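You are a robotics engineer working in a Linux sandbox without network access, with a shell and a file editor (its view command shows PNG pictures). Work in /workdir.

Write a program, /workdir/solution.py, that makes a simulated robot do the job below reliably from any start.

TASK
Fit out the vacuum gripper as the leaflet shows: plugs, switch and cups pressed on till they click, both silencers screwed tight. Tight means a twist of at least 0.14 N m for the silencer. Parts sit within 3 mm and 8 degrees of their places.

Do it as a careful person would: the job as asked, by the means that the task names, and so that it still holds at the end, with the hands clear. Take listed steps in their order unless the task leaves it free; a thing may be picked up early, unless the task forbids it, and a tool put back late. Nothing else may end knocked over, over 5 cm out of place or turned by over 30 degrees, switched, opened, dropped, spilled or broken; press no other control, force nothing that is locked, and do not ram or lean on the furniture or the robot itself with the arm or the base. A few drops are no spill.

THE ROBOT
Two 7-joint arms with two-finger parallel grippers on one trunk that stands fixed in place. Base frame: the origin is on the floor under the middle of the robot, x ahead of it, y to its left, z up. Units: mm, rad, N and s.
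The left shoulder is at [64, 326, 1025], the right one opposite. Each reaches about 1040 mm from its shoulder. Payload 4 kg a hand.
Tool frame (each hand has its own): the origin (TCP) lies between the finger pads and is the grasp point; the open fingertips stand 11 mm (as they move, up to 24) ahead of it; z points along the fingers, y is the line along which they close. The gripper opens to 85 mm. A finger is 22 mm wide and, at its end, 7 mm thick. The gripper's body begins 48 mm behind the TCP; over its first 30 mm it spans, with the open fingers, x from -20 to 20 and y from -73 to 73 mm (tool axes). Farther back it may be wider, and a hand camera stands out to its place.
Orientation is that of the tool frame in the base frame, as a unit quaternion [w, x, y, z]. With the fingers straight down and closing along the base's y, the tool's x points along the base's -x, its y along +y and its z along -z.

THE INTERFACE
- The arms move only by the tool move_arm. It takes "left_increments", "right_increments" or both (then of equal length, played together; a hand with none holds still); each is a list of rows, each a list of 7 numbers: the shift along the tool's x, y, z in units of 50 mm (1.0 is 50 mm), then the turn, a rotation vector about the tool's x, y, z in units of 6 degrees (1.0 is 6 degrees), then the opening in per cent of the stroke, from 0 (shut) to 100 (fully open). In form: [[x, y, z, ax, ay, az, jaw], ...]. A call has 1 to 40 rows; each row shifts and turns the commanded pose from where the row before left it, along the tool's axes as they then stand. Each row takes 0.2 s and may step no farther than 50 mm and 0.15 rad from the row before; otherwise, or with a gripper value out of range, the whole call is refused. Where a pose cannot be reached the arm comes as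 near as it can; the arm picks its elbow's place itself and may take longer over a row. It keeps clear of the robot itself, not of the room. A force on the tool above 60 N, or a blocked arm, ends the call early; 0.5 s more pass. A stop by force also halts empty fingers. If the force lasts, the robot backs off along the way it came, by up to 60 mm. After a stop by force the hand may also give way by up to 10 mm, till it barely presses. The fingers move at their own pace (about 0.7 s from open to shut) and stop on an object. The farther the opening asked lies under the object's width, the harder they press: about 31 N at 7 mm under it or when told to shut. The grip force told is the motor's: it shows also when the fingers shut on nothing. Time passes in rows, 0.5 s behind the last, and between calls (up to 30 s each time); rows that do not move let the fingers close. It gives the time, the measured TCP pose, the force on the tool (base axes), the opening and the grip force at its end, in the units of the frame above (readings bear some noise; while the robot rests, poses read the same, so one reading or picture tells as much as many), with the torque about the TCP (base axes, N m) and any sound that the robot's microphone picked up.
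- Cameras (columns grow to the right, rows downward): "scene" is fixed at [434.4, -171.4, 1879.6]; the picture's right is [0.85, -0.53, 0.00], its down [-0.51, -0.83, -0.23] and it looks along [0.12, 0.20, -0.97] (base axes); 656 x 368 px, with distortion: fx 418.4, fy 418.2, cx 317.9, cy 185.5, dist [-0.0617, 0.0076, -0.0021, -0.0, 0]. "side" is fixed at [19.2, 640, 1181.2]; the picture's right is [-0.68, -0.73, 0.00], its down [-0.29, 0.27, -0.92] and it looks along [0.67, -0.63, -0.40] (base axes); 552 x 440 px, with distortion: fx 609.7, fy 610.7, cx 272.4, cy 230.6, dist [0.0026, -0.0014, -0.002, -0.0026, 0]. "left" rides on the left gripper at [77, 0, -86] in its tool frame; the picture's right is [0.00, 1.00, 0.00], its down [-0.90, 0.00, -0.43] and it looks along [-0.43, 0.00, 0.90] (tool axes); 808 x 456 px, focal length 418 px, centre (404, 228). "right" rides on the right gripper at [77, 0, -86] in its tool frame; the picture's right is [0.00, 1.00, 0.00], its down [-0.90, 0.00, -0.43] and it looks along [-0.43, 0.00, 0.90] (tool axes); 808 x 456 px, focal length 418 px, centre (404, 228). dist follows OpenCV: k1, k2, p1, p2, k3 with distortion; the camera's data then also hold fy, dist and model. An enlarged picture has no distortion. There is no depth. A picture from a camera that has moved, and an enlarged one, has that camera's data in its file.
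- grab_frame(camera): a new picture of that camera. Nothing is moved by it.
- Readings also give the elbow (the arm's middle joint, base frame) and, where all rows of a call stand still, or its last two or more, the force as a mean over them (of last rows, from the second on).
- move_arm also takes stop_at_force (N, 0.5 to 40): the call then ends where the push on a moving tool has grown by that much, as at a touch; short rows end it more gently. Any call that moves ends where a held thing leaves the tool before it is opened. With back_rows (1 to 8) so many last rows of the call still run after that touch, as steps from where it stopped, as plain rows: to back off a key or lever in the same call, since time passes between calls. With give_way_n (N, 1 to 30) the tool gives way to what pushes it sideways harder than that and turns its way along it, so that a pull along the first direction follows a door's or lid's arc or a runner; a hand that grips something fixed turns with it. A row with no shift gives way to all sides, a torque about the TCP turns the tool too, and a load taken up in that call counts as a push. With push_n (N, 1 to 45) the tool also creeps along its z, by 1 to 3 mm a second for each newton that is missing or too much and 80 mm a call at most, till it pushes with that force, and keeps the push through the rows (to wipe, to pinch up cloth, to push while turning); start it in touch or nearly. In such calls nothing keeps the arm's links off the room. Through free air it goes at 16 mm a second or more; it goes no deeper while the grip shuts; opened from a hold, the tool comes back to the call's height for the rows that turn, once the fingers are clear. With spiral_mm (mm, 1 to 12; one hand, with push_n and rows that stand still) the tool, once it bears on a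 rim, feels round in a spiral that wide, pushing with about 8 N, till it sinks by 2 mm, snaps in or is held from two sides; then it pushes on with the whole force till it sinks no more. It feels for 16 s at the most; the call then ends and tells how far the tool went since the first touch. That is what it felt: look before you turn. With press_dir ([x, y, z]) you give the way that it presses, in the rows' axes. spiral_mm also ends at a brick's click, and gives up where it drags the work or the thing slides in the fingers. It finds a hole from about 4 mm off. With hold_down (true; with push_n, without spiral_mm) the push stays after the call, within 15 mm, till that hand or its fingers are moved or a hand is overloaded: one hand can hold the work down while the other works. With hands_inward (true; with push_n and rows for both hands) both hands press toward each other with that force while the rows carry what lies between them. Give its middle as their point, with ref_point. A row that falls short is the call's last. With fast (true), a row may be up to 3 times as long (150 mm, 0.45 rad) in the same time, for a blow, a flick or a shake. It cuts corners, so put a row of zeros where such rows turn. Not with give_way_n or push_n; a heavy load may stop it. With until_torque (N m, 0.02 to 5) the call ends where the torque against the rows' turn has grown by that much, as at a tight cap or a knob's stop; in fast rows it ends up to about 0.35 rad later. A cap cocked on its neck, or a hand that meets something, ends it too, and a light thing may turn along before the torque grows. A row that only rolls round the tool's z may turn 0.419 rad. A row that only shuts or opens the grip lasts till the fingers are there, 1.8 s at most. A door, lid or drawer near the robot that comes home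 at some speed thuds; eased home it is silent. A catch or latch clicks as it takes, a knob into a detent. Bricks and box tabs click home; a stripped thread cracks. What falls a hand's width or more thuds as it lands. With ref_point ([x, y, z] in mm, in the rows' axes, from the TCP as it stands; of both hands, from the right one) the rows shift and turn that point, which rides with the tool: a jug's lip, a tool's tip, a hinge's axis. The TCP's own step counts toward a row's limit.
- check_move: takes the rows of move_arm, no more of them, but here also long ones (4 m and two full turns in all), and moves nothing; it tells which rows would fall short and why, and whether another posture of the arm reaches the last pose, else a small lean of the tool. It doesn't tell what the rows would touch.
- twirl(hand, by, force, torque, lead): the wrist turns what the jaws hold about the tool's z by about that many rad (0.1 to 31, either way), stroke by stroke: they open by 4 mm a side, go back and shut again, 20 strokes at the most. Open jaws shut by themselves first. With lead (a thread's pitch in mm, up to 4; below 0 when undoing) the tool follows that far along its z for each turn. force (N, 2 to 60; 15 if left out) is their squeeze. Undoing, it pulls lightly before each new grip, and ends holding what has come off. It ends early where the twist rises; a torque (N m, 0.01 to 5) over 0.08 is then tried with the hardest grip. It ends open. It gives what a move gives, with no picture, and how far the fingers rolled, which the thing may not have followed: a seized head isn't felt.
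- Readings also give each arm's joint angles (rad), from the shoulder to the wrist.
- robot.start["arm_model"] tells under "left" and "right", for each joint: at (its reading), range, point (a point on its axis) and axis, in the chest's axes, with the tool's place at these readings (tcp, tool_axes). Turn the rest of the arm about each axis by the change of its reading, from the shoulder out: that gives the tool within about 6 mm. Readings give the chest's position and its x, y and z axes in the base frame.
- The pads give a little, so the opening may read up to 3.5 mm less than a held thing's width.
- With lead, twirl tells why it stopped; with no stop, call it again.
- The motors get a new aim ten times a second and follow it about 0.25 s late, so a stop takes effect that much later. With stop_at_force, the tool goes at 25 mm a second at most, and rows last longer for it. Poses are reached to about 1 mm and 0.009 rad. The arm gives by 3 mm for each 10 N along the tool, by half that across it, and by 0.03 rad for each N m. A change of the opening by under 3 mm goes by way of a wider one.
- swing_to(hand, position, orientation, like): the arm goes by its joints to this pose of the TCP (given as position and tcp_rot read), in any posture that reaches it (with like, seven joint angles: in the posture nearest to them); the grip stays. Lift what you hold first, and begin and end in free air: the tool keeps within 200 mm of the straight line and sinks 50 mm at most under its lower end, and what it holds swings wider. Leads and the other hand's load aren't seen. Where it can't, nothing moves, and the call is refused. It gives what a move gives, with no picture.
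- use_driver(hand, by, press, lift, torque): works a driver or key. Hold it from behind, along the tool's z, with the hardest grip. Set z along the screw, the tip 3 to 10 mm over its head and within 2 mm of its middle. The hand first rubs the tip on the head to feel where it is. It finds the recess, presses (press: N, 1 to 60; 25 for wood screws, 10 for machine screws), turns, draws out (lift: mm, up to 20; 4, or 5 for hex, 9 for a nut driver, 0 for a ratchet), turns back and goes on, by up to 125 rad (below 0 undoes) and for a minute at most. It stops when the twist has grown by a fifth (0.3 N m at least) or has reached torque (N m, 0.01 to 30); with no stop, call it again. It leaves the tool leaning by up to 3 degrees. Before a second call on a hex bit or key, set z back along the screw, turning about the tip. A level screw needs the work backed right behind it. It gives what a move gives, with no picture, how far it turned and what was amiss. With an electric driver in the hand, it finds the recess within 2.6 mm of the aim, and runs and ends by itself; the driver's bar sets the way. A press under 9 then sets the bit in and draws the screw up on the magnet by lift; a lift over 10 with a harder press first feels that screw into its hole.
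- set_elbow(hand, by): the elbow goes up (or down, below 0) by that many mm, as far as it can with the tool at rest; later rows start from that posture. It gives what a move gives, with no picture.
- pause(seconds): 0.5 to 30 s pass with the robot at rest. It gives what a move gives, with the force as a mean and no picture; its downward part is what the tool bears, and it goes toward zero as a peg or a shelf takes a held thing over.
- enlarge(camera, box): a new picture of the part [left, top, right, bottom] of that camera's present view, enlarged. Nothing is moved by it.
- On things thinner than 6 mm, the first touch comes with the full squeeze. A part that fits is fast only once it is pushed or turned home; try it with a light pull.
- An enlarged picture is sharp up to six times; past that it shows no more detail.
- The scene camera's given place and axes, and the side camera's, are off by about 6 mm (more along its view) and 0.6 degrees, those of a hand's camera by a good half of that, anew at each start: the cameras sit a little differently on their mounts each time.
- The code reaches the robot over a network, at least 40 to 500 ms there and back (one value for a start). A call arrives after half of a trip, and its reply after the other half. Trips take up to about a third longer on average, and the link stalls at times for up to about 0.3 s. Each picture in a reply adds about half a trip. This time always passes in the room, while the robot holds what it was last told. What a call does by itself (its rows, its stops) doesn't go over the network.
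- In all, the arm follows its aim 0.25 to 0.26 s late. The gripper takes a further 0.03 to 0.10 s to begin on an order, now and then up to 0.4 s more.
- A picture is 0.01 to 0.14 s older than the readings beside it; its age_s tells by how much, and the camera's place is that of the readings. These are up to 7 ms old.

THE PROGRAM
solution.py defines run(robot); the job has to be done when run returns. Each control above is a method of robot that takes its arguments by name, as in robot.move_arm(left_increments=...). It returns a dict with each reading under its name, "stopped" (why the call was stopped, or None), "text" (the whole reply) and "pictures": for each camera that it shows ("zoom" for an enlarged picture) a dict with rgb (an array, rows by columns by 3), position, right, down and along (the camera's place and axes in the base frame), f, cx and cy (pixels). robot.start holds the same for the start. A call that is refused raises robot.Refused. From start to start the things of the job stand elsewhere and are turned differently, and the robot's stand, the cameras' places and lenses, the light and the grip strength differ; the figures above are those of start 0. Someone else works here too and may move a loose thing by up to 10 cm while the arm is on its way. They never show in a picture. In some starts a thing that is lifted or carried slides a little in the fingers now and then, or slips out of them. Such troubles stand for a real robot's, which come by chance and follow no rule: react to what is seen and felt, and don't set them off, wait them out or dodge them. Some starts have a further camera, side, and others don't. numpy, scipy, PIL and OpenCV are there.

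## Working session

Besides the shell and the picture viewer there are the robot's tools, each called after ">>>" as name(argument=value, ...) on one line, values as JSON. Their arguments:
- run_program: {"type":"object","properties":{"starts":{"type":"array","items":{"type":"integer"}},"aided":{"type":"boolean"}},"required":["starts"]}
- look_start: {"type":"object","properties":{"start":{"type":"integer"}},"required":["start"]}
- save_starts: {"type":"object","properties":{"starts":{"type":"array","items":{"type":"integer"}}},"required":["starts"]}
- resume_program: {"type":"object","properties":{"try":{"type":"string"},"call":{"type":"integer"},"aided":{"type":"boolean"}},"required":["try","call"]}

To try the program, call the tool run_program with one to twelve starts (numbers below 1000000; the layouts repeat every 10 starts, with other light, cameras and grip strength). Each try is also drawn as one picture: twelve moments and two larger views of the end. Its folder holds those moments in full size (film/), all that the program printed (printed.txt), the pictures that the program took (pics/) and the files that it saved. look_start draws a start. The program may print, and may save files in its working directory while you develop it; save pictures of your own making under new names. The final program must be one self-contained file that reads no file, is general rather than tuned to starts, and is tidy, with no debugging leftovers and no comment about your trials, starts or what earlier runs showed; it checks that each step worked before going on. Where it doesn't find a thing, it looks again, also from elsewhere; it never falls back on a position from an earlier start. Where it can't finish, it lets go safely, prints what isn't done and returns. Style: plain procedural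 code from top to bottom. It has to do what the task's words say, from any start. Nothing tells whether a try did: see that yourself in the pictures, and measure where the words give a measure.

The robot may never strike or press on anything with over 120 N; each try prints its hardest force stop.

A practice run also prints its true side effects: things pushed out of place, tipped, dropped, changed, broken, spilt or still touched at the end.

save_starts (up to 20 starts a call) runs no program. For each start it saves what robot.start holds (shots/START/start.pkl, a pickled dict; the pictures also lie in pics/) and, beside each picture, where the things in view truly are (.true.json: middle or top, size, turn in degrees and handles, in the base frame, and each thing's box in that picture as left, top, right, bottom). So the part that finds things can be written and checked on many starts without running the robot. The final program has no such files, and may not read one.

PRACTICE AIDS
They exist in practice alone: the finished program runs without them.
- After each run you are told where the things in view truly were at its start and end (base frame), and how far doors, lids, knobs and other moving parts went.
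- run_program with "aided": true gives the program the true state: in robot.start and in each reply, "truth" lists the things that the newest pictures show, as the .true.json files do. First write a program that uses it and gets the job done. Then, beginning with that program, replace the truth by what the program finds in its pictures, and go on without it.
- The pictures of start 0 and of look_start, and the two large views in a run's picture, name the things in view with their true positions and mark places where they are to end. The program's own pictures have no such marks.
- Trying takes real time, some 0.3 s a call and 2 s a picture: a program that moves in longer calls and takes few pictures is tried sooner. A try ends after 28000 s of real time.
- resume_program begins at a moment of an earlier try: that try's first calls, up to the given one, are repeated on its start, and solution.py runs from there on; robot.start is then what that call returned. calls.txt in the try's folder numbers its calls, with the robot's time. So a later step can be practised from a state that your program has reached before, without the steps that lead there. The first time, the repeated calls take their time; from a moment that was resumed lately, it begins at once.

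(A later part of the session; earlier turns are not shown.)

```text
truly, at the start (base frame, mm): spacer sleeve middle [384.0, -365.0, 755.0], turned 104.0 degrees; spacer sleeve middle [549.0, -180.0, 755.0], turned -89.0 degrees; spacer sleeve middle [155.0, -661.0, 755.0], turned 99.0 degrees; spacer sleeve middle [251.0, -831.0, 755.0], turned 169.0 degrees; pump cartridge middle [646.0, -114.0, 766.0], turned -111.0 degrees; locating pin middle [525.0, -265.0, 763.0], turned 15.0 degrees; pump cartridge middle [609.0, -164.0, 747.0], turned -39.0 degrees; locating pin middle [709.0, -312.0, 746.0], turned -130.0 degrees; suction cup middle [270.0, -508.0, 757.0], turned -41.0 degrees; suction cup middle [653.0, -412.0, 757.0], turned -1.0 degrees; suction cup middle [423.0, -403.0, 757.0], turned 148.0 degrees; suction cup middle [515.0, -714.0, 757.0], turned 141.0 degrees; silencer middle [703.0, -355.0, 762.0], turned -29.0 degrees; blanking plug middle [320.0, -465.0, 755.0], turned 114.0 degrees; silencer middle [367.0, -787.0, 762.0], turned 118.0 degrees; blanking plug middle [260.0, -719.0, 755.0], turned 143.0 degrees
truly, at the end (base frame, mm): spacer sleeve middle [384.0, -365.0, 755.0], turned 104.0 degrees; spacer sleeve middle [549.0, -180.0, 755.0], turned -89.0 degrees; spacer sleeve middle [155.0, -661.0, 755.0], turned 99.0 degrees; spacer sleeve middle [251.0, -831.0, 755.0], turned 169.0 degrees; pump cartridge middle [646.0, -114.0, 766.0], turned -111.0 degrees; locating pin middle [525.0, -265.0, 763.0], turned 15.0 degrees; pump cartridge middle [609.0, -164.0, 747.0], turned -39.0 degrees; locating pin middle [709.0, -312.0, 746.0], turned -130.0 degrees; suction cup middle [270.0, -508.0, 757.0], turned -41.0 degrees; suction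 cup middle [653.0, -412.0, 757.0], turned -1.0 degrees; suction cup middle [423.0, -403.0, 757.0], turned 148.0 degrees; suction cup middle [515.0, -714.0, 757.0], turned 141.0 degrees; silencer middle [703.0, -355.0, 762.0], turned -29.0 degrees; blanking plug middle [320.0, -465.0, 755.0], turned 114.0 degrees; silencer middle [367.0, -787.0, 762.0], turned 118.0 degrees; blanking plug middle [260.0, -719.0, 755.0], turned 143.0 degrees
  #1 t1.3 move_ l [ 373.1  -42.1 1119.6] yaw 180 lean 0 op 85.2  F [-0.1  0.  -0.2] T [ 0.   -0.02  0.03]  
  #2 t2.2 move_ r [ 420.4 -441.8 1123.1] yaw 180 lean -0 op 85.1  F [ 0.   1.  -0.4] T [-0.04 -0.01  0.01]  
  #3 t9.6 swing l [ 419.7  504.1 1135.1] yaw 26 lean 6 op 85.2  dq [ 0.07 -0.    0.09  0.   -0.01  0.    0.02]  
  #4 t17.5 swing r [ 420.  -504.4 1135.1] yaw -26 lean 6 op 85.1  dq [ 0.02  0.    0.03 -0.   -0.01  0.    0.01]  
  spot 2.3664627 [ 522.81 -493.08  790.  ]
  #6 t22.8 swing r [ 12.2 -47.8 156.8] yaw 112 lean 31 op 85.1  dq [ 0.02 -0.    0.03  0.   -0.02 -0.    0.02]  
  calib 1 [ 0.65  0.33  0.09 -6.46  0.15  0.26  3.04  1.56 -0.72 -0.17] met 0.84
  #9 t37.7 swing r [ 65.  -15.8 127.3] yaw -170 lean 36 op 85.1  dq [-0.02 -0.   -0.02  0.    0.01 -0.01 -0.01]  
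  calib 2 [ 1.52 -1.54 -0.03  2.02  0.53 -2.23 -0.09 -1.32  1.58 -1.97] met 0.83
  #12 t53.9 swing r [-57.  -42.2 124.7] yaw 40 lean 42 op 85.1  dq [ 0.01  0.    0.02 -0.01 -0.01 -0.    0.02]  
  calib 3 [-0.11  0.09 -0.15 -6.54 -0.39 -0.04  0.11 -0.44  1.05  6.77] met 0.82
  #15 t69.4 swing r [-260.6 -118.5  236.5] yaw -95 lean 16 op 85.1  dq [-0.01  0.   -0.03 -0.    0.02 -0.   -0.01]  
  #18 t80.2 swing r [-244.1   58.6  236.1] yaw 89 lean 15 op 85.1  dq [ 0.01  0.    0.02  0.   -0.01 -0.    0.01]  
  #21 t83.9 swing r [ 24.5  76.4 238.3] yaw 96 lean 14 op 85.1  dq [-0.03 -0.   -0.04  0.    0.02 -0.   -0.01]  
  #24 t87.8 swing r [296.7  58.1 237.3] yaw 94 lean 15 op 85.1  dq [ 0.02  0.    0.04 -0.   -0.02  0.01  0.02]  
  #27 t98.2 swing r [ 238.5 -112.9  232.9] yaw -40 lean 21 op 85.1  dq [ 0.03  0.    0.04 -0.   -0.01  0.    0.02]  
  #30 t103.0 swing r [   0.8 -200.   224.9] yaw 93 lean 37 op 85.1  dq [-0.06  0.   -0.05 -0.   -0.01 -0.01  0.02]  
cpu 8 frames {'left': (array([ 522.81, -493.08,  790.  ]), np.float64(-132.0)), 'right': (array([ 519.73, -497.66,  789.92]), np.float64(-135.6290280651599))} mounts {'left': array([0., 0., 0., 0., 0., 0.]), 'right': array([ 0.28, -2.01,  3.05, -0.2 ,  1.91,  4.63])}

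start 6: the program ran to its end; ended at 89 s after 32 calls; force stops 0; side effects: none; picture: runs/011_start6/film.png
truly, at the start (base frame, mm): spacer sleeve middle [430.0, -438.0, 755.0], turned 99.0 degrees; spacer sleeve middle [535.0, -274.0, 755.0], turned 158.0 degrees; spacer sleeve middle [368.0, -856.0, 755.0], turned -126.0 degrees; spacer sleeve middle [343.0, -756.0, 755.0], turned -83.0 degrees; pump cartridge middle [731.0, -439.0, 766.0], turned 113.0 degrees; locating pin middle [510.0, -680.0, 763.0], turned -133.0 degrees; pump cartridge middle [282.0, -478.0, 766.0], turned 38.0 degrees; locating pin middle [385.0, -414.0, 763.0], turned -3.0 degrees; suction cup middle [638.0, -352.0, 757.0], turned 29.0 degrees; suction cup middle [483.0, -327.0, 757.0], turned 10.0 degrees; suction cup middle [74.0, -818.0, 757.0], turned 128.0 degrees; suction cup middle [383.0, -499.0, 757.0], turned 77.0 degrees; silencer middle [645.0, -453.0, 762.0], turned -87.0 degrees; blanking plug middle [249.0, -503.0, 755.0], turned 0.0 degrees; silencer middle [301.0, -896.0, 762.0], turned 21.0 degrees; blanking plug middle [253.0, -649.0, 755.0], turned 86.0 degrees
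truly, at the end (base frame, mm): spacer sleeve middle [430.0, -438.0, 755.0], turned 99.0 degrees; spacer sleeve middle [535.0, -274.0, 755.0], turned 158.0 degrees; spacer sleeve middle [368.0, -856.0, 755.0], turned -126.0 degrees; spacer sleeve middle [343.0, -756.0, 755.0], turned -83.0 degrees; pump cartridge middle [731.0, -439.0, 766.0], turned 113.0 degrees; locating pin middle [510.0, -680.0, 763.0], turned -133.0 degrees; pump cartridge middle [282.0, -478.0, 766.0], turned 38.0 degrees; locating pin middle [385.0, -414.0, 763.0], turned -3.0 degrees; suction cup middle [638.0, -352.0, 757.0], turned 29.0 degrees; suction cup middle [483.0, -327.0, 757.0], turned 10.0 degrees; suction cup middle [74.0, -818.0, 757.0], turned 128.0 degrees; suction cup middle [383.0, -499.0, 757.0], turned 77.0 degrees; silencer middle [645.0, -453.0, 762.0], turned -87.0 degrees; blanking plug middle [249.0, -503.0, 755.0], turned 0.0 degrees; silencer middle [301.0, -896.0, 762.0], turned 21.0 degrees; blanking plug middle [253.0, -649.0, 755.0], turned 86.0 degrees
  #1 t1.9 move_ l [ 374.3  -30.2 1120. ] yaw 180 lean 0 op 85.2  F [0.1 0.  0. ] T [ 0.    0.02 -0.01]  
  #2 t3.2 move_ r [ 345.9 -469.6 1119.4] yaw 180 lean 0 op 85.1  F [-0.4 -0.3 -0.2] T [ 0.   -0.02  0.  ]  
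  #3 t10.5 swing l [ 419.9  504.3 1135.2] yaw 25 lean 6 op 85.2  dq [ 0.03 -0.    0.04 -0.   -0.01  0.    0.02]  
  #4 t19.1 swing r [ 420.1 -503.9 1135.3] yaw -26 lean 6 op 85.1  dq [ 0.04 -0.    0.06  0.   -0.01 -0.    0.01]  
  spot 1.9245886 [ 417.02 -595.46  790.  ]
  #6 t24.1 swing r [  1.1 -26.5 160.3] yaw 97 lean 23 op 85.1  dq [ 0.05 -0.    0.06 -0.   -0.03  0.    0.03]  
  calib 1 [ 4.87 -1.15 -0.06 -1.04  0.    0.72 -6.36 15.92 -3.94 -0.09] met 0.89
  #9 t39.5 swing r [ 64.9 -25.1 125.4] yaw 172 lean 40 op 85.1  dq [-0.02  0.   -0.02  0.    0.01 -0.01 -0.01]  
  calib 2 [ -1.77  -1.51  -0.    47.39   1.63   2.16   0.35   4.43   2.89 -47.29] met 0.89
  #12 t56.8 swing r [-63.4 -31.7 124.9] yaw 19 lean 42 op 85.1  dq [ 0.01  0.    0.02 -0.   -0.01 -0.    0.01]  
  calib 3 [ -0.02   0.68  -0.54 -37.89  -0.72  -1.36   0.73  -5.1    0.13  38.18] met 0.88
  #15 t62.0 swing r [-264.7 -182.9  225. ] yaw 88 lean 36 op 85.1  dq [-0.02  0.   -0.02 -0.    0.01  0.   -0.01]  
  #18 t67.9 swing r [-242.3   58.7  236.9] yaw 92 lean 15 op 85.1  dq [-0.02  0.   -0.02 -0.    0.01  0.   -0.01]  
  #21 t72.3 swing r [ 22.5  75.8 238.4] yaw 93 lean 14 op 85.1  dq [-0.  0.  0. -0. -0.  0.  0.]  
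  #24 t76.6 swing r [296.2  58.1 236.9] yaw 92 lean 15 op 85.1  dq [ 0.01  0.    0.03 -0.   -0.02  0.01  0.02]  
  #27 t81.7 swing r [ 262.5 -165.4  226.2] yaw 88 lean 34 op 85.1  dq [ 0.12 -0.01  0.11  0.    0.02 -0.01 -0.03]  
  #30 t87.4 swing r [  25.3 -148.2  235.2] yaw -141 lean 18 op 85.1  dq [-0.06  0.   -0.06 -0.    0.01  0.   -0.  ]  
cpu 9 frames {'left': (array([ 417.02, -595.46,  790.  ]), np.float64(-134.0)), 'right': (array([ 412.8 , -604.99,  789.4 ]), np.float64(-134.5153547574427))} mounts {'left': array([0., 0., 0., 0., 0., 0.]), 'right': array([ 0.91,  1.52, -5.28, 15.26, -0.92, -9.2 ])}

start 7: the program ran to its end; ended at 150 s after 49 calls; force stops 0; side effects: none; picture: runs/011_start7/film.png
truly, at the start (base frame, mm): spacer sleeve middle [637.0, -200.0, 755.0], turned 45.0 degrees; spacer sleeve middle [465.0, -279.0, 755.0], turned 9.0 degrees; spacer sleeve middle [376.0, -555.0, 755.0], turned -179.0 degrees; spacer sleeve middle [173.0, -715.0, 755.0], turned -156.0 degrees; pump cartridge middle [599.0, -374.0, 766.0], turned 159.0 degrees; locating pin middle [391.0, -484.0, 763.0], turned 117.0 degrees; pump cartridge middle [390.0, -409.0, 766.0], turned -23.0 degrees; locating pin middle [826.0, -350.0, 763.0], turned -10.0 degrees; suction cup middle [446.0, -395.0, 757.0], turned -123.0 degrees; suction cup middle [583.0, -244.0, 757.0], turned 123.0 degrees; suction cup middle [472.0, -704.0, 757.0], turned -11.0 degrees; suction cup middle [328.0, -398.0, 757.0], turned -80.0 degrees; silencer middle [646.0, -125.0, 762.0], turned 117.0 degrees; blanking plug middle [366.0, -803.0, 755.0], turned -42.0 degrees; silencer middle [237.0, -587.0, 762.0], turned -46.0 degrees; blanking plug middle [295.0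, -859.0, 755.0], turned 145.0 degrees
truly, at the end (base frame, mm): spacer sleeve middle [637.0, -200.0, 755.0], turned 45.0 degrees; spacer sleeve middle [465.0, -279.0, 755.0], turned 9.0 degrees; spacer sleeve middle [376.0, -555.0, 755.0], turned -179.0 degrees; spacer sleeve middle [173.0, -715.0, 755.0], turned -156.0 degrees; pump cartridge middle [599.0, -374.0, 766.0], turned 159.0 degrees; locating pin middle [391.0, -484.0, 763.0], turned 117.0 degrees; pump cartridge middle [390.0, -409.0, 766.0], turned -23.0 degrees; locating pin middle [826.0, -350.0, 763.0], turned -10.0 degrees; suction cup middle [446.0, -395.0, 757.0], turned -123.0 degrees; suction cup middle [583.0, -244.0, 757.0], turned 123.0 degrees; suction cup middle [472.0, -704.0, 757.0], turned -11.0 degrees; suction cup middle [328.0, -398.0, 757.0], turned -80.0 degrees; silencer middle [646.0, -125.0, 762.0], turned 117.0 degrees; blanking plug middle [366.0, -803.0, 755.0], turned -42.0 degrees; silencer middle [237.0, -587.0, 762.0], turned -46.0 degrees; blanking plug middle [295.0, -859.0, 755.0], turned 145.0 degrees
26 lean 6 op 85.4  dq [ 0.04 -0.    0.06  0.   -0.01 -0.    0.01]  
  spot 0.37172496 [655.73 -51.98 790.  ]
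  #11 t31.8 swing r [ 620.6 -330.2 1164.5] yaw -0 lean 31 op 85.1  dq [ 0.    0.    0.   -0.01  0.    0.01 -0.  ]  
  #14 t36.4 swing r [ 419.8 -503.7 1135.3] yaw -26 lean 6 op 85.1  dq [ 0.   -0.    0.01  0.   -0.   -0.    0.  ]  
  spot 0.8290772 [ 518.82 -496.48  790.  ]
  #15 t39.7 swing l [ 522.   647.  1165.1] yaw 34 lean 31 op 85.4  dq [ 0.04  0.    0.06 -0.   -0.02  0.01  0.02]  
  #18 t44.3 swing l [ 419.9  503.6 1135.3] yaw 26 lean 6 op 85.4  dq [-0.01 -0.   -0.    0.   -0.   -0.    0.  ]  
  spot 0.53653 [634.18 395.13 790.  ]
  #19 t47.5 swing r [ 521.9 -646.7 1164.4] yaw -34 lean 31 op 85.1  dq [ 0.01  0.    0.03 -0.   -0.01  0.    0.01]  
  #22 t52.1 swing r [ 419.9 -504.2 1135.1] yaw -26 lean 6 op 85.1  dq [-0.03 -0.   -0.03 -0.   -0.   -0.    0.01]  
  spot 1.86254 [ 520.34 -510.95  790.  ]
  #23 t57.7 swing r [ 13.3 -47.1 156.8] yaw 114 lean 31 op 85.1  dq [-0.01  0.   -0.   -0.   -0.    0.    0.  ]  
  calib 1 [ 3.2  -1.5  -0.09 -5.78 -0.16  0.65 -1.4  14.    1.22 -0.39] met 0.87
  #26 t73.8 swing r [ 64.3 -15.5 127. ] yaw -171 lean 37 op 85.1  dq [-0.03  0.   -0.04  0.    0.01 -0.01 -0.01]  
  calib 2 [ -2.95   6.13  -0.02  79.86  -3.7    5.88  -0.42   5.24  -3.64 -79.23] met 0.85
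  #29 t91.4 swing r [-59.  -40.5 124.7] yaw 36 lean 42 op 85.1  dq [ 0.01  0.    0.02 -0.   -0.01 -0.01  0.01]  
  calib 3 [  0.71   0.19  -0.3  -85.44  -1.01  -2.45   0.45  -9.07   2.4   85.23] met 0.82
  #32 t108.2 swing r [-260.2 -118.6  236.9] yaw -95 lean 15 op 85.1  dq [-0.02  0.   -0.05 -0.01  0.04  0.   -0.02]  
  #35 t120.5 swing r [-244.1   58.7  237.1] yaw 89 lean 15 op 85.1  dq [-0.   -0.    0.01 -0.   -0.01 -0.    0.01]  
  #38 t125.5 swing r [ 24.3  76.1 238.4] yaw 96 lean 14 op 85.1  dq [-0.01 -0.   -0.01  0.    0.   -0.01 -0.  ]  
  #41 t130.5 swing r [296.3  57.8 236.7] yaw 94 lean 15 op 85.1  dq [ 0.01 -0.    0.02  0.   -0.01  0.    0.01]  
  #44 t142.2 swing r [ 238.4 -112.6  233. ] yaw -40 lean 21 op 85.1  dq [ 0.03 -0.    0.04  0.   -0.01 -0.01  0.01]  
  #47 t148.2 swing r [   1.2 -199.3  224.8] yaw 93 lean 37 op 85.1  dq [ 0.01 -0.    0.02  0.    0.   -0.01  0.01]  
cpu 12 frames {'left': (array([ 520.34, -510.95,  790.  ]), np.float64(-136.0)), 'right': (array([ 520.38, -498.69,  789.58]), np.float64(-135.65118687204316))} mounts {'left': array([0., 0., 0., 0., 0., 0.]), 'right': array([-4.87,  4.08, -1.37, 10.17, -0.02,  5.62])}

start 8: the program ran to its end; ended at 84 s after 32 calls; force stops 0; side effects: none; picture: runs/011_start8/film.png
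truly, at the start (base frame, mm): spacer sleeve middle [542.0, -270.0, 755.0], turned 15.0 degrees; spacer sleeve middle [618.0, -549.0, 755.0], turned 33.0 degrees; spacer sleeve middle [132.0, -655.0, 755.0], turned 143.0 degrees; spacer sleeve middle [398.0, -803.0, 755.0], turned 55.0 degrees; pump cartridge middle [409.0, -480.0, 766.0], turned 76.0 degrees; locating pin middle [634.0, -305.0, 763.0], turned -143.0 degrees; pump cartridge middle [557.0, -422.0, 772.0], turned 75.0 degrees; locating pin middle [332.0, -608.0, 763.0], turned -150.0 degrees; suction cup middle [344.0, -491.0, 757.0], turned 98.0 degrees; suction cup middle [722.0, -368.0, 757.0], turned -99.0 degrees; suction cup middle [253.0, -643.0, 757.0], turned -70.0 degrees; suction cup middle [200.0, -765.0, 757.0], turned 137.0 degrees; silencer middle [439.0, -377.0, 762.0], turned -172.0 degrees; blanking plug middle [317.0, -891.0, 755.0], turned 87.0 degrees; silencer middle [135.0, -908.0, 762.0], turned -150.0 degrees; blanking plug middle [264.0, -722.0, 761.0], turned -171.0 degrees
truly, at the end (base frame, mm): spacer sleeve middle [542.0, -270.0, 755.0], turned 15.0 degrees; spacer sleeve middle [618.0, -549.0, 755.0], turned 33.0 degrees; spacer sleeve middle [132.0, -655.0, 755.0], turned 143.0 degrees; spacer sleeve middle [398.0, -803.0, 755.0], turned 55.0 degrees; pump cartridge middle [409.0, -480.0, 766.0], turned 76.0 degrees; locating pin middle [634.0, -305.0, 763.0], turned -143.0 degrees; pump cartridge middle [557.0, -422.0, 772.0], turned 75.0 degrees; locating pin middle [332.0, -608.0, 763.0], turned -150.0 degrees; suction cup middle [344.0, -491.0, 757.0], turned 98.0 degrees; suction cup middle [722.0, -368.0, 757.0], turned -99.0 degrees; suction cup middle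 [253.0, -643.0, 757.0], turned -70.0 degrees; suction cup middle [200.0, -765.0, 757.0], turned 137.0 degrees; silencer middle [439.0, -377.0, 762.0], turned -172.0 degrees; blanking plug middle [317.0, -891.0, 755.0], turned 87.0 degrees; silencer middle [135.0, -908.0, 762.0], turned -150.0 degrees; blanking plug middle [264.0, -722.0, 761.0], turned -171.0 degrees
  #1 t1.4 move_ l [ 377.1   -3.2 1120.3] yaw 180 lean 0 op 85.5  F [-0.7 -0.4 -0.3] T [-0.01 -0.04 -0.02]  
  #2 t3.0 move_ r [ 358.4 -546.1 1120.7] yaw 180 lean 0 op 85.1  F [ 0.7 -0.3 -0.2] T [0.01 0.01 0.  ]  
  #3 t10.7 swing l [ 420.3  504.4 1135.1] yaw 26 lean 6 op 85.5  dq [ 0.    0.    0.01 -0.   -0.   -0.    0.01]  
  #4 t18.5 swing r [ 420.  -503.7 1135.2] yaw -26 lean 6 op 85.1  dq [ 0.04  0.    0.06 -0.   -0.01  0.01  0.01]  
  spot 2.0254796 [ 460.34 -621.49  790.  ]
  #6 t23.9 swing r [  5.7 -49.6 156.6] yaw 100 lean 32 op 85.1  dq [ 0.05 -0.    0.06 -0.   -0.06  0.    0.07]  
  calib 1 [ 0.21 -0.8  -0.09 -2.73 -0.16  0.13 -2.9   1.15  4.17 -0.3 ] met 0.91
  #9 t38.8 swing r [ 64.2 -25.6 125.4] yaw 171 lean 40 op 85.1  dq [-0.01  0.   -0.02 -0.    0.01 -0.01 -0.01]  
  calib 2 [ 0.67  1.11  0.03 -0.19 -1.42  1.35 -0.05  4.41  0.51 -0.21] met 0.90
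  #12 t55.0 swing r [-62.7 -33.5 125.2] yaw 22 lean 42 op 85.1  dq [ 0.01  0.    0.02 -0.   -0.01 -0.    0.01]  
  calib 3 [-0.23 -0.06  1.42 -5.14 -0.2  -0.22 -1.4  -0.37  1.21  5.13] met 0.89
  #15 t59.6 swing r [-266.4 -182.5  225.5] yaw 85 lean 35 op 85.1  dq [-0.    0.    0.   -0.   -0.    0.    0.01]  
  #18 t65.0 swing r [-243.3   58.6  236.7] yaw 90 lean 15 op 85.1  dq [-0.01  0.01 -0.02 -0.01  0.01  0.01 -0.01]  
  #21 t68.9 swing r [ 22.4  75.5 238. ] yaw 94 lean 14 op 85.1  dq [-0.01 -0.   -0.01  0.    0.   -0.01 -0.  ]  
  #24 t72.8 swing r [297.5  58.5 236.9] yaw 95 lean 15 op 85.1  dq [-0.    0.    0.01 -0.   -0.01  0.01  0.  ]  
  #27 t77.4 swing r [ 264.8 -165.7  225.5] yaw 92 lean 34 op 85.1  dq [ 0.08 -0.    0.09  0.   -0.    0.    0.01]  
  #30 t82.7 swing r [  25.2 -148.1  235.4] yaw -141 lean 18 op 85.1  dq [-0.01 -0.   -0.01  0.    0.   -0.    0.  ]  
cpu 9 frames {'left': (array([ 460.34, -621.49,  790.  ]), np.float64(-136.0)), 'right': (array([ 449.01, -639.07,  791.36]), np.float64(-135.46137150568038))} mounts {'left': array([0., 0., 0., 0., 0., 0.]), 'right': array([-1.78,  1.26, -4.35,  5.2 ,  5.89,  4.62])}

start 9: the program ran to its end; ended at 88 s after 32 calls; force stops 0; side effects: none; picture: runs/011_start9/film.png
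truly, at the start (base frame, mm): spacer sleeve middle [649.0, -611.0, 755.0], turned -99.0 degrees; spacer sleeve middle [743.0, -194.0, 755.0], turned 33.0 degrees; spacer sleeve middle [341.0, -475.0, 755.0], turned 142.0 degrees; spacer sleeve middle [358.0, -853.0, 755.0], turned 7.0 degrees; pump cartridge middle [857.0, -303.0, 766.0], turned 76.0 degrees; locating pin middle [550.0, -370.0, 763.0], turned 102.0 degrees; pump cartridge middle [782.0, -401.0, 766.0], turned 78.0 degrees; locating pin middle [581.0, -345.0, 763.0], turned 44.0 degrees; suction cup middle [653.0, -198.0, 757.0], turned -80.0 degrees; suction cup middle [442.0, -445.0, 757.0], turned -116.0 degrees; suction cup middle [395.0, -505.0, 757.0], turned -58.0 degrees; suction cup middle [478.0, -345.0, 757.0], turned -10.0 degrees; silencer middle [666.0, -123.0, 762.0], turned -55.0 degrees; blanking plug middle [475.0, -692.0, 755.0], turned 164.0 degrees; silencer middle [311.0, -586.0, 762.0], turned -117.0 degrees; blanking plug middle [624.0, -405.0, 755.0], turned -88.0 degrees
truly, at the end (base frame, mm): spacer sleeve middle [649.0, -611.0, 755.0], turned -99.0 degrees; spacer sleeve middle [743.0, -194.0, 755.0], turned 33.0 degrees; spacer sleeve middle [341.0, -475.0, 755.0], turned 142.0 degrees; spacer sleeve middle [358.0, -853.0, 755.0], turned 7.0 degrees; pump cartridge middle [857.0, -303.0, 766.0], turned 76.0 degrees; locating pin middle [550.0, -370.0, 763.0], turned 102.0 degrees; pump cartridge middle [782.0, -401.0, 766.0], turned 78.0 degrees; locating pin middle [581.0, -345.0, 763.0], turned 44.0 degrees; suction cup middle [653.0, -198.0, 757.0], turned -80.0 degrees; suction cup middle [442.0, -445.0, 757.0], turned -116.0 degrees; suction cup middle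 [395.0, -505.0, 757.0], turned -58.0 degrees; suction cup middle [478.0, -345.0, 757.0], turned -10.0 degrees; silencer middle [666.0, -123.0, 762.0], turned -55.0 degrees; blanking plug middle [475.0, -692.0, 755.0], turned 164.0 degrees; silencer middle [311.0, -586.0, 762.0], turned -117.0 degrees; blanking plug middle [624.0, -405.0, 755.0], turned -88.0 degrees
  #1 t1.3 move_ l [ 373.4  -43.4 1120.1] yaw 180 lean 0 op 85.4  F [ 0.4 -0.5  0.1] T [ 0.    0.02 -0.01]  
  #2 t2.3 move_ r [ 430.7 -506.7 1126.7] yaw 180 lean -0 op 84.9  F [ 0.3  1.2 -0.5] T [-0.03 -0.02  0.  ]  
  #3 t9.8 swing l [ 420.1  504.4 1134.7] yaw 26 lean 6 op 85.4  dq [ 0.04  0.    0.05 -0.   -0.01  0.    0.01]  
  #4 t17.6 swing r [ 420.  -503.9 1134.9] yaw -26 lean 6 op 84.9  dq [ 0.04 -0.    0.05 -0.   -0.01  0.    0.01]  
  spot 2.550372 [ 546.85 -532.46  790.  ]
  #6 t22.9 swing r [ 13.3 -47.1 156.9] yaw 114 lean 31 op 84.9  dq [-0.    0.    0.   -0.01 -0.03  0.01  0.04]  
  calib 1 [ 1.13 -3.06  0.09  1.4  -0.42  0.7   0.84 11.82  9.48  0.02] met 0.88
  #9 t38.8 swing r [ 64.9 -16.6 126.7] yaw -173 lean 37 op 84.9  dq [-0.02 -0.   -0.03  0.    0.01 -0.02 -0.01]  
  calib 2 [ 3.05 -0.02  0.03 10.56 -1.76 -2.25  0.1   2.12  2.24 -9.86] met 0.86
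  #12 t54.7 swing r [-58.7 -41.4 124.5] yaw 37 lean 42 op 84.9  dq [ 0.03  0.    0.05 -0.   -0.03 -0.01  0.02]  
  calib 3 [ -0.18  -0.1    0.75 -15.64  -0.32  -0.83  -0.71  -3.3    1.55  15.43] met 0.86
  #15 t59.2 swing r [-260.8 -182.7  225.5] yaw 95 lean 36 op 84.9  dq [ 0.01 -0.    0.02  0.   -0.01 -0.01  0.  ]  
  #18 t64.3 swing r [-236.4   59.6  236.2] yaw 101 lean 16 op 84.9  dq [-0.   -0.   -0.    0.01  0.   -0.01  0.  ]  
  #21 t68.7 swing r [ 22.5  76.5 238. ] yaw 94 lean 14 op 84.9  dq [ 0.01 -0.    0.02  0.   -0.01 -0.    0.01]  
  #24 t72.7 swing r [296.3  58.2 237.2] yaw 95 lean 15 op 84.9  dq [ 0.02 -0.    0.03 -0.   -0.02  0.01  0.02]  
  #27 t77.8 swing r [ 271.7 -137.   227.8] yaw 96 lean 28 op 84.9  dq [ 0.02  0.    0.03 -0.    0.    0.01  0.01]  
  #30 t86.7 swing r [  -0.8 -199.9  225.1] yaw 88 lean 37 op 84.9  dq [-0.23  0.01 -0.22 -0.01 -0.01 -0.    0.01]  
cpu 9 frames {'left': (array([ 546.85, -532.46,  790.  ]), np.float64(-136.0)), 'right': (array([ 554.04, -534.64,  790.87]), np.float64(-135.21070691801938))} mounts {'left': array([0., 0., 0., 0., 0., 0.]), 'right': array([-2.49, -2.39,  0.23, 10.65, 13.27,  5.59])}
```

```bash
cd /workdir; ls runs | tail -12; cat runs/011_start0/printed.txt | cut -c1-220; ls -la --time-style=full-iso runs/011_*/log.pkl
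```

```text
009_start7
010_start7
011_start0
011_start1
011_start2
011_start3
011_start4
011_start5
011_start6
011_start7
011_start8
011_start9
  #1 t1.5 move_ l [ 456.7  295.8 1120.6] yaw 180 lean 0 op 85.3  F [-0.2 -0.4 -0.4] T [-0.03  0.01  0.  ]  
  #2 t3.0 move_ r [ 438.4 -136.5 1119.8] yaw 180 lean 0 op 85.2  F [ 0.2 -0.2  0. ] T [ 0.03  0.   -0.01]  
  #3 t11.0 swing l [ 420.   504.2 1134.9] yaw 26 lean 6 op 85.3  dq [ 0.06 -0.    0.07 -0.   -0.01  0.    0.02]  
  #4 t18.9 swing r [ 420.  -503.8 1135.2] yaw -26 lean 6 op 85.2  dq [ 0.03  0.    0.04 -0.   -0.01  0.    0.01]  
  spot 2.5223444 [715.43 -36.88 790.  ]
  #6 t23.8 swing r [ 11.7 -48.1 156.6] yaw 112 lean 31 op 85.2  dq [-0.01 -0.   -0.01 -0.    0.    0.   -0.  ]  
  calib 1 [ 1.99  0.85 -0.1   3.78  0.09  0.52 -1.69  5.97  2.49  0.13] met 0.89
  #9 t37.6 swing r [ 64.3 -15.8 127.2] yaw -171 lean 37 op 85.2  dq [-0.02  0.   -0.05  0.    0.04 -0.02 -0.02]  
  calib 2 [ 0.04 -3.47 -0.05  4.8   2.56  1.39 -0.24 -0.    2.19 -4.22] met 0.90
  #12 t41.1 swing r [ 60.6  -7.5 227.4] yaw -171 lean 34 op 85.2  dq [-0.02 -0.   -0.04 -0.    0.03 -0.01 -0.02]  
  #13 t52.4 swing r [-51.3 -48.2 125.1] yaw 54 lean 41 op 85.2  dq [ 0.01  0.    0.04 -0.   -0.03 -0.01  0.02]  
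  calib 3 [ -0.13   0.08  -0.85 -13.06  -0.35  -0.37   0.86  -2.03   0.44  13.23] met 0.90
  #16 t60.1 swing r [ 470.5 -298.2  346. ] yaw 65 lean 6 op 85.2  dq [ 0.03 -0.    0.04  0.   -0.01 -0.    0.01]  
  #17 t63.7 swing l [-15.6 -46.3 156.5] yaw 62 lean 31 op 85.3  dq [-0.01 -0.   -0.01 -0.    0.02  0.   -0.02]  
  calib 1 [0.43 0.27 0.06 3.52 0.19 0.14 5.38 1.42 0.12 0.14] met 0.90
  #20 t74.2 swing l [ 40.7 -53.5 127.2] yaw 106 lean 37 op 85.3  dq [ 0.01 -0.    0.04  0.   -0.04 -0.01  0.02]  
  calib 2 [-2.72  1.5   0.    1.    0.34  3.44 -0.4   1.31 -1.27 -0.88] met 0.90
  #23 t77.5 swing l [ 48.5 -44.8 234. ] yaw 106 lean 41 op 85.3  dq [ 0.01  0.    0.05 -0.   -0.04 -0.01  0.02]  
  #24 t87.7 swing l [-64.4 -13.9 127.7] yaw -14 lean 36 op 85.3  dq [-0.02 -0.   -0.04  0.    0.04 -0.01 -0.02]  
  calib 3 [ 0.32 -0.12  1.29 -0.3  -0.08 -1.15 -1.25 -2.35  0.06  0.79] met 0.89
  #27 t99.3 swing l [-260.4 -182.1  225.3] yaw 95 lean 36 op 85.3  dq [ 0.05 -0.    0.06 -0.   -0.02 -0.    0.03]  
  #30 t105.8 swing l [-248.8   58.6  236.8] yaw 81 lean 15 op 85.3  dq [-0.   -0.    0.    0.01  0.   -0.01 -0.  ]  
  #33 t110.1 swing l [ -6.2  24.5 230.7] yaw 91 lean 24 op 85.3  dq [ 0.01 -0.    0.04  0.   -0.03 -0.01  0.01]  
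  #36 t115.3 swing l [-538.9 -300.   344.3] yaw 116 lean 6 op 85.3  dq [ 0.03 -0.    0.04  0.   -0.01 -0.    0.01]  
  #37 t118.3 swing r [292.8  58.8 236.8] yaw 89 lean 15 op 85.2  dq [-0.    0.   -0.   -0.01  0.01  0.01 -0.  ]  
  #40 t124.5 swing r [ 265.6 -164.9  226.2] yaw 93 lean 34 op 85.2  dq [-0.   -0.    0.    0.   -0.   -0.    0.01]  
  #43 t130.4 swing r [  -1.5 -199.4  225.2] yaw 89 lean 37 op 85.2  dq [ 0.   -0.    0.01 -0.   -0.01 -0.    0.01]  
cpu 15 frames {'left': (array([719.71, -34.67, 790.35]), np.float64(-90.01416888113665)), 'right': (array([720.18, -34.82, 789.  ]), np.float64(-90.25607903439304))} mounts {'left': array([ 0.44,  2.44,  3.73,  0.39, -1.
-rw-r--r-- 1 agent agent 5826990 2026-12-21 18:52:27.018867634 +0000 runs/011_start0/log.pkl
-rw-r--r-- 1 agent agent 4414495 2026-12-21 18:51:40.718866039 +0000 runs/011_start1/log.pkl
-rw-r--r-- 1 agent agent 5953892 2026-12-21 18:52:18.234867332 +0000 runs/011_start2/log.pkl
-rw-r--r-- 1 agent agent 6123046 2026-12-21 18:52:29.090867706 +0000 runs/011_start3/log.pkl
-rw-r--r-- 1 agent agent 4441414 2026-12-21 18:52:02.802866800 +0000 runs/011_start4/log.pkl
-rw-r--r-- 1 agent agent 4381748 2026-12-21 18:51:59.970866702 +0000 runs/011_start5/log.pkl
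-rw-r--r-- 1 agent agent 4435637 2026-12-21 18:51:25.250865506 +0000 runs/011_start6/log.pkl
-rw-r--r-- 1 agent agent 6694457 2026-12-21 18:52:42.586868171 +0000 runs/011_start7/log.pkl
-rw-r--r-- 1 agent agent 4694253 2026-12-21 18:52:01.646866760 +0000 runs/011_start8/log.pkl
-rw-r--r-- 1 agent agent 4389428 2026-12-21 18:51:27.798865593 +0000 runs/011_start9/log.pkl
```

```bash
cd /workdir && ls && wc -l src/* && cat build.sh && cat src/a_data.py src/b_geom.py
```

```text
build.sh
dev.py
dev2.py
ex.py
pics
runs
shots
solution.py
src
start0
w
   44 src/a_data.py
  130 src/b_geom.py
  175 src/c_robot.py
  175 src/d_vision.py
   46 src/dev_tail.py
  142 src/e_find.py
   18 src/z_run.py
  730 total
#!/bin/bash
cd /workdir
if [ "$1" = final ]; then cat src/[a-z]_*.py > solution.py; else cat src/[a-z]_*.py src/dev_tail.py $1 > solution.py; fi
cat src/[a-z]_*.py > w/sol.py
python3 -m pyflakes w/sol.py 2>/dev/null; python3 -c "import ast;ast.parse(open('solution.py').read())"
"""Fit out the vacuum gripper as its leaflet shows.

Places are given in the cell frame. Its origin is the middle of the gripper body's top face,
x runs to the right along the body, y away from its lettered side and z up. The program finds
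this frame in its pictures. Units: mm, rad, N.
"""
import itertools

import cv2
import numpy as np
from scipy.optimize import least_squares
from scipy.spatial.transform import Rotation

UP = np.array([0.0, 0.0, 1.0])
TABLE = -50.0
PLATE_HEIGHT = 790.0
TABLE_AREA = (-402, 640, -247, 330)

# Furniture round the body, as x, y and z limits.
FURNITURE = [
    (-402, 1200, -247, 470, -90, TABLE),
    (-1200, 1200, 460, 560, -90, 900),
    (-1200, -425, -270, 470, 40, 125),
    (-640, -470, -150, 60, 100, 200),
    (-1000, -490, 130, 470, 100, 700),
    (335, 850, -700, -112, 120, 180),
]

# Round features of the body: x, y, radius, height, radius of the bore's mouth, colour.
BOSSES = [(x, y, 6, 42, 2.4, "steel") for x in (-100, 100) for y in (-52, 52)] + [
    (-104, 0, 10.5, 16, 0, "steel"), (104, 0, 10.5, 16, 0, "steel"),
    (-45, 48, 11.5, 26, 0, "brass"), (15, 48, 11.5, 26, 0, "brass"),
    (50, -50, 10.5, 14, 0, "black"), (-45, -2, 10.5, 14, 0, "black"),
    (-23, -46, 9.5, 12, 0, "black"), (-1, -46, 9.5, 12, 0, "black"),
]

# The arm: upper arm, forearm, wrist to TCP; and the hand camera in the tool frame.
UPPER_ARM, FOREARM, WRIST = 420.8, 314.4, 309.5
CAMERA_AT = np.array([77.0, 0.0, -86.0])
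CAMERA_AXES = np.array([[0, 1, 0], [-0.9028, 0, -0.4301], [-0.4301, 0, 0.9028]]).T
HANDS = ("left", "right")

# What the program knows at run time.
STATE = {}


# ---------------------------------------------------------------- geometry

def rot(vector):
    return cv2.Rodrigues(np.asarray(vector, float))[0]


def rot_y(angle):
    return rot([0, angle, 0])


def rot_z(angle):
    return rot([0, 0, angle])


def rotvec(R):
    return Rotation.from_matrix(R).as_rotvec()


def unit(vector):
    return vector / max(np.linalg.norm(vector), 1e-9)


def tool_axes(yaw, lean):
    """Fingers down, camera side toward yaw, the fingers leaning toward the camera side."""
    return rot_z(yaw) @ np.diag([1.0, -1.0, -1.0]) @ rot_y(lean)


def lathe(profile, x=0.0, y=0.0):
    """Points of a turned shape, from (height, radius) pairs."""
    a = np.linspace(0, 2 * np.pi, 40, endpoint=False)
    return np.vstack([np.c_[x + r * np.cos(a), y + r * np.sin(a), np.full(40, z)] for z, r in profile])


def corners(x0, x1, y0, y1, z0, z1):
    return np.array(list(itertools.product((x0, x1), (y0, y1), (z0, z1))), float)


def piece(points, colour, order_at=None):
    """A convex piece of a shape. Pieces hide each other by the distance of order_at."""
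    return dict(points=points, colour=colour, order_at=points.mean(0) if order_at is None else np.array(order_at))


def block(x0, x1, y0, y1, z0, z1):
    """A solid for clearance checks: middle, axes, half sizes, radius of its upright edges."""
    low, high = np.array([x0, y0, z0], float), np.array([x1, y1, z1], float)
    return (low + high) / 2, np.eye(3), (high - low) / 2, 0.0


def column(x, y, radius, z0, z1):
    return np.array([x, y, (z0 + z1) / 2]), np.eye(3), np.array([0, 0, (z1 - z0) / 2]), radius


def placed(solids, p, R):
    return [(p + R @ middle, R @ axes, half, radius) for middle, axes, half, radius in solids]


def gap(balls, solids):
    """Least distance between balls (rows of x, y, z, radius) and solids; below 0 they overlap."""
    if not solids:
        return 99.0
    middle, axes, half, radius = (np.array(values) for values in zip(*solids))
    d = np.abs((balls[None, :, :3] - middle[:, None]) @ axes) - half[:, None]
    across = np.hypot(np.maximum(d[..., 0], 0), np.maximum(d[..., 1], 0))
    across += np.minimum(np.maximum(d[..., 0], d[..., 1]), 0) - radius[:, None]
    distance = np.hypot(np.maximum(across, 0), np.maximum(d[..., 2], 0)) + np.minimum(np.maximum(across, d[..., 2]), 0)
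    return float((distance - balls[:, 3]).min())


def body_shape():
    shape = [piece(corners(-124, 124, -74, 74, -0.1, 0), "steel", (0, 0, -900))]
    for x, y, r, h, bore, colour in BOSSES:
        chamfer = 1.5 if bore else 0.5
        shape.append(piece(lathe([(0, r), (h - chamfer, r), (h, r - chamfer)], x, y), colour))
        if bore:
            shape.append(piece(lathe([(h, bore)], x, y), "black"))
    return shape


def body_solids():
    return [block(-124, 124, -74, 74, -21, 0), block(-100, 100, -60, 60, TABLE, -20)] + [
        column(x, y, r, 0, h) for x, y, r, h, _, _ in BOSSES]


# ---------------------------------------------------------------- the hand's shape

def fingertip(opening):
    """How far the fingertips stand ahead of the TCP."""
    return -33 + np.sqrt(57.5 ** 2 - (opening / 2 - 5.5) ** 2)


def finger_pieces(opening):
    """Convex pieces of both fingers with their links, in the tool frame."""
    pad, tip = opening / 2, fingertip(opening)
    y, z = pad + 7.7, tip - 44.5
    pieces = [
        corners(-11, 11, pad, pad + 7.7, tip - 38, tip),
        np.vstack([corners(-7.5, 7.5, pad + 2, pad + 11, tip - 20, tip - 2),
                   corners(-13.5, 13.5, pad + 1, pad + 15, z - 5, z + 9)]),
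        corners(-13.5, 13.5, pad + 1, y + 25, z - 13, z + 6),
        np.vstack([corners(-20, 20, y - 7, y + 7, z - 7, z + 7), corners(-20, 20, 6, 20, -85, -70)]),
        np.vstack([corners(-13.5, 13.5, y + 11, y + 25, z - 13, z + 1),
                   corners(-13.5, 13.5, 50, 63 + 0.13 * opening, -92, -66)]),
    ]
    return pieces + [points * [1, -1, 1] for points in pieces]


def hand_balls(opening):
    """The hand up to the wrist as balls in the tool frame."""
    pad, tip = opening / 2, fingertip(opening)
    y, z = pad + 7.7, tip - 44.5
    balls = [(x, pad + d, tip - k, 0) for x in (-11, -5.5, 0, 5.5, 11) for d in (0, 7.7) for k in range(0, 38, 6)]
    balls += [(x, pad + 8 + 0.1 * k, tip - k, 4) for x in (-4, 4) for k in range(6, 38, 6)]
    balls += [(x, y + d, z - 0.3 * d, 7) for x in (-7, 7) for d in (0, 9, 18)]
    for t in np.linspace(0, 1, 6):
        balls += [(x, y + t * (13 - y), z + t * (-77 - z), 7) for x in (-13, 13)]
        balls += [(x, (1 - t) * (y + 18) + t * (57 + 0.13 * opening), z - 6 + t * (-77 - z), 7) for x in (-7, 7)]
    balls += [(x, -y, z, r) for x, y, z, r in balls]
    balls += [(x, y, -60, 12) for x in (-5, 5) for y in (-12, 0, 12)]
    balls += [(0, y, -85, 20) for y in (-40, -20, 0, 20, 40)]
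    balls += [(x, y, z, 11) for x in (-42,) for y in (-8, 8) for z in (-86, -100, -112)]
    balls += [(x, y, z, 14) for x, z in ((78, -89), (85, -101), (58, -112)) for y in (-10, 10)]
    balls += [(60, y, -145, 24) for y in (-28, 0, 28)]
    balls += [(0, 0, z, 46) for z in range(-125, -290, -30)] + [(0, 0, -WRIST, 65)]
    return np.array(balls, float)


def moved_balls(balls, p, R):
    return np.c_[balls[:, :3] @ R.T + p, balls[:, 3]]
```

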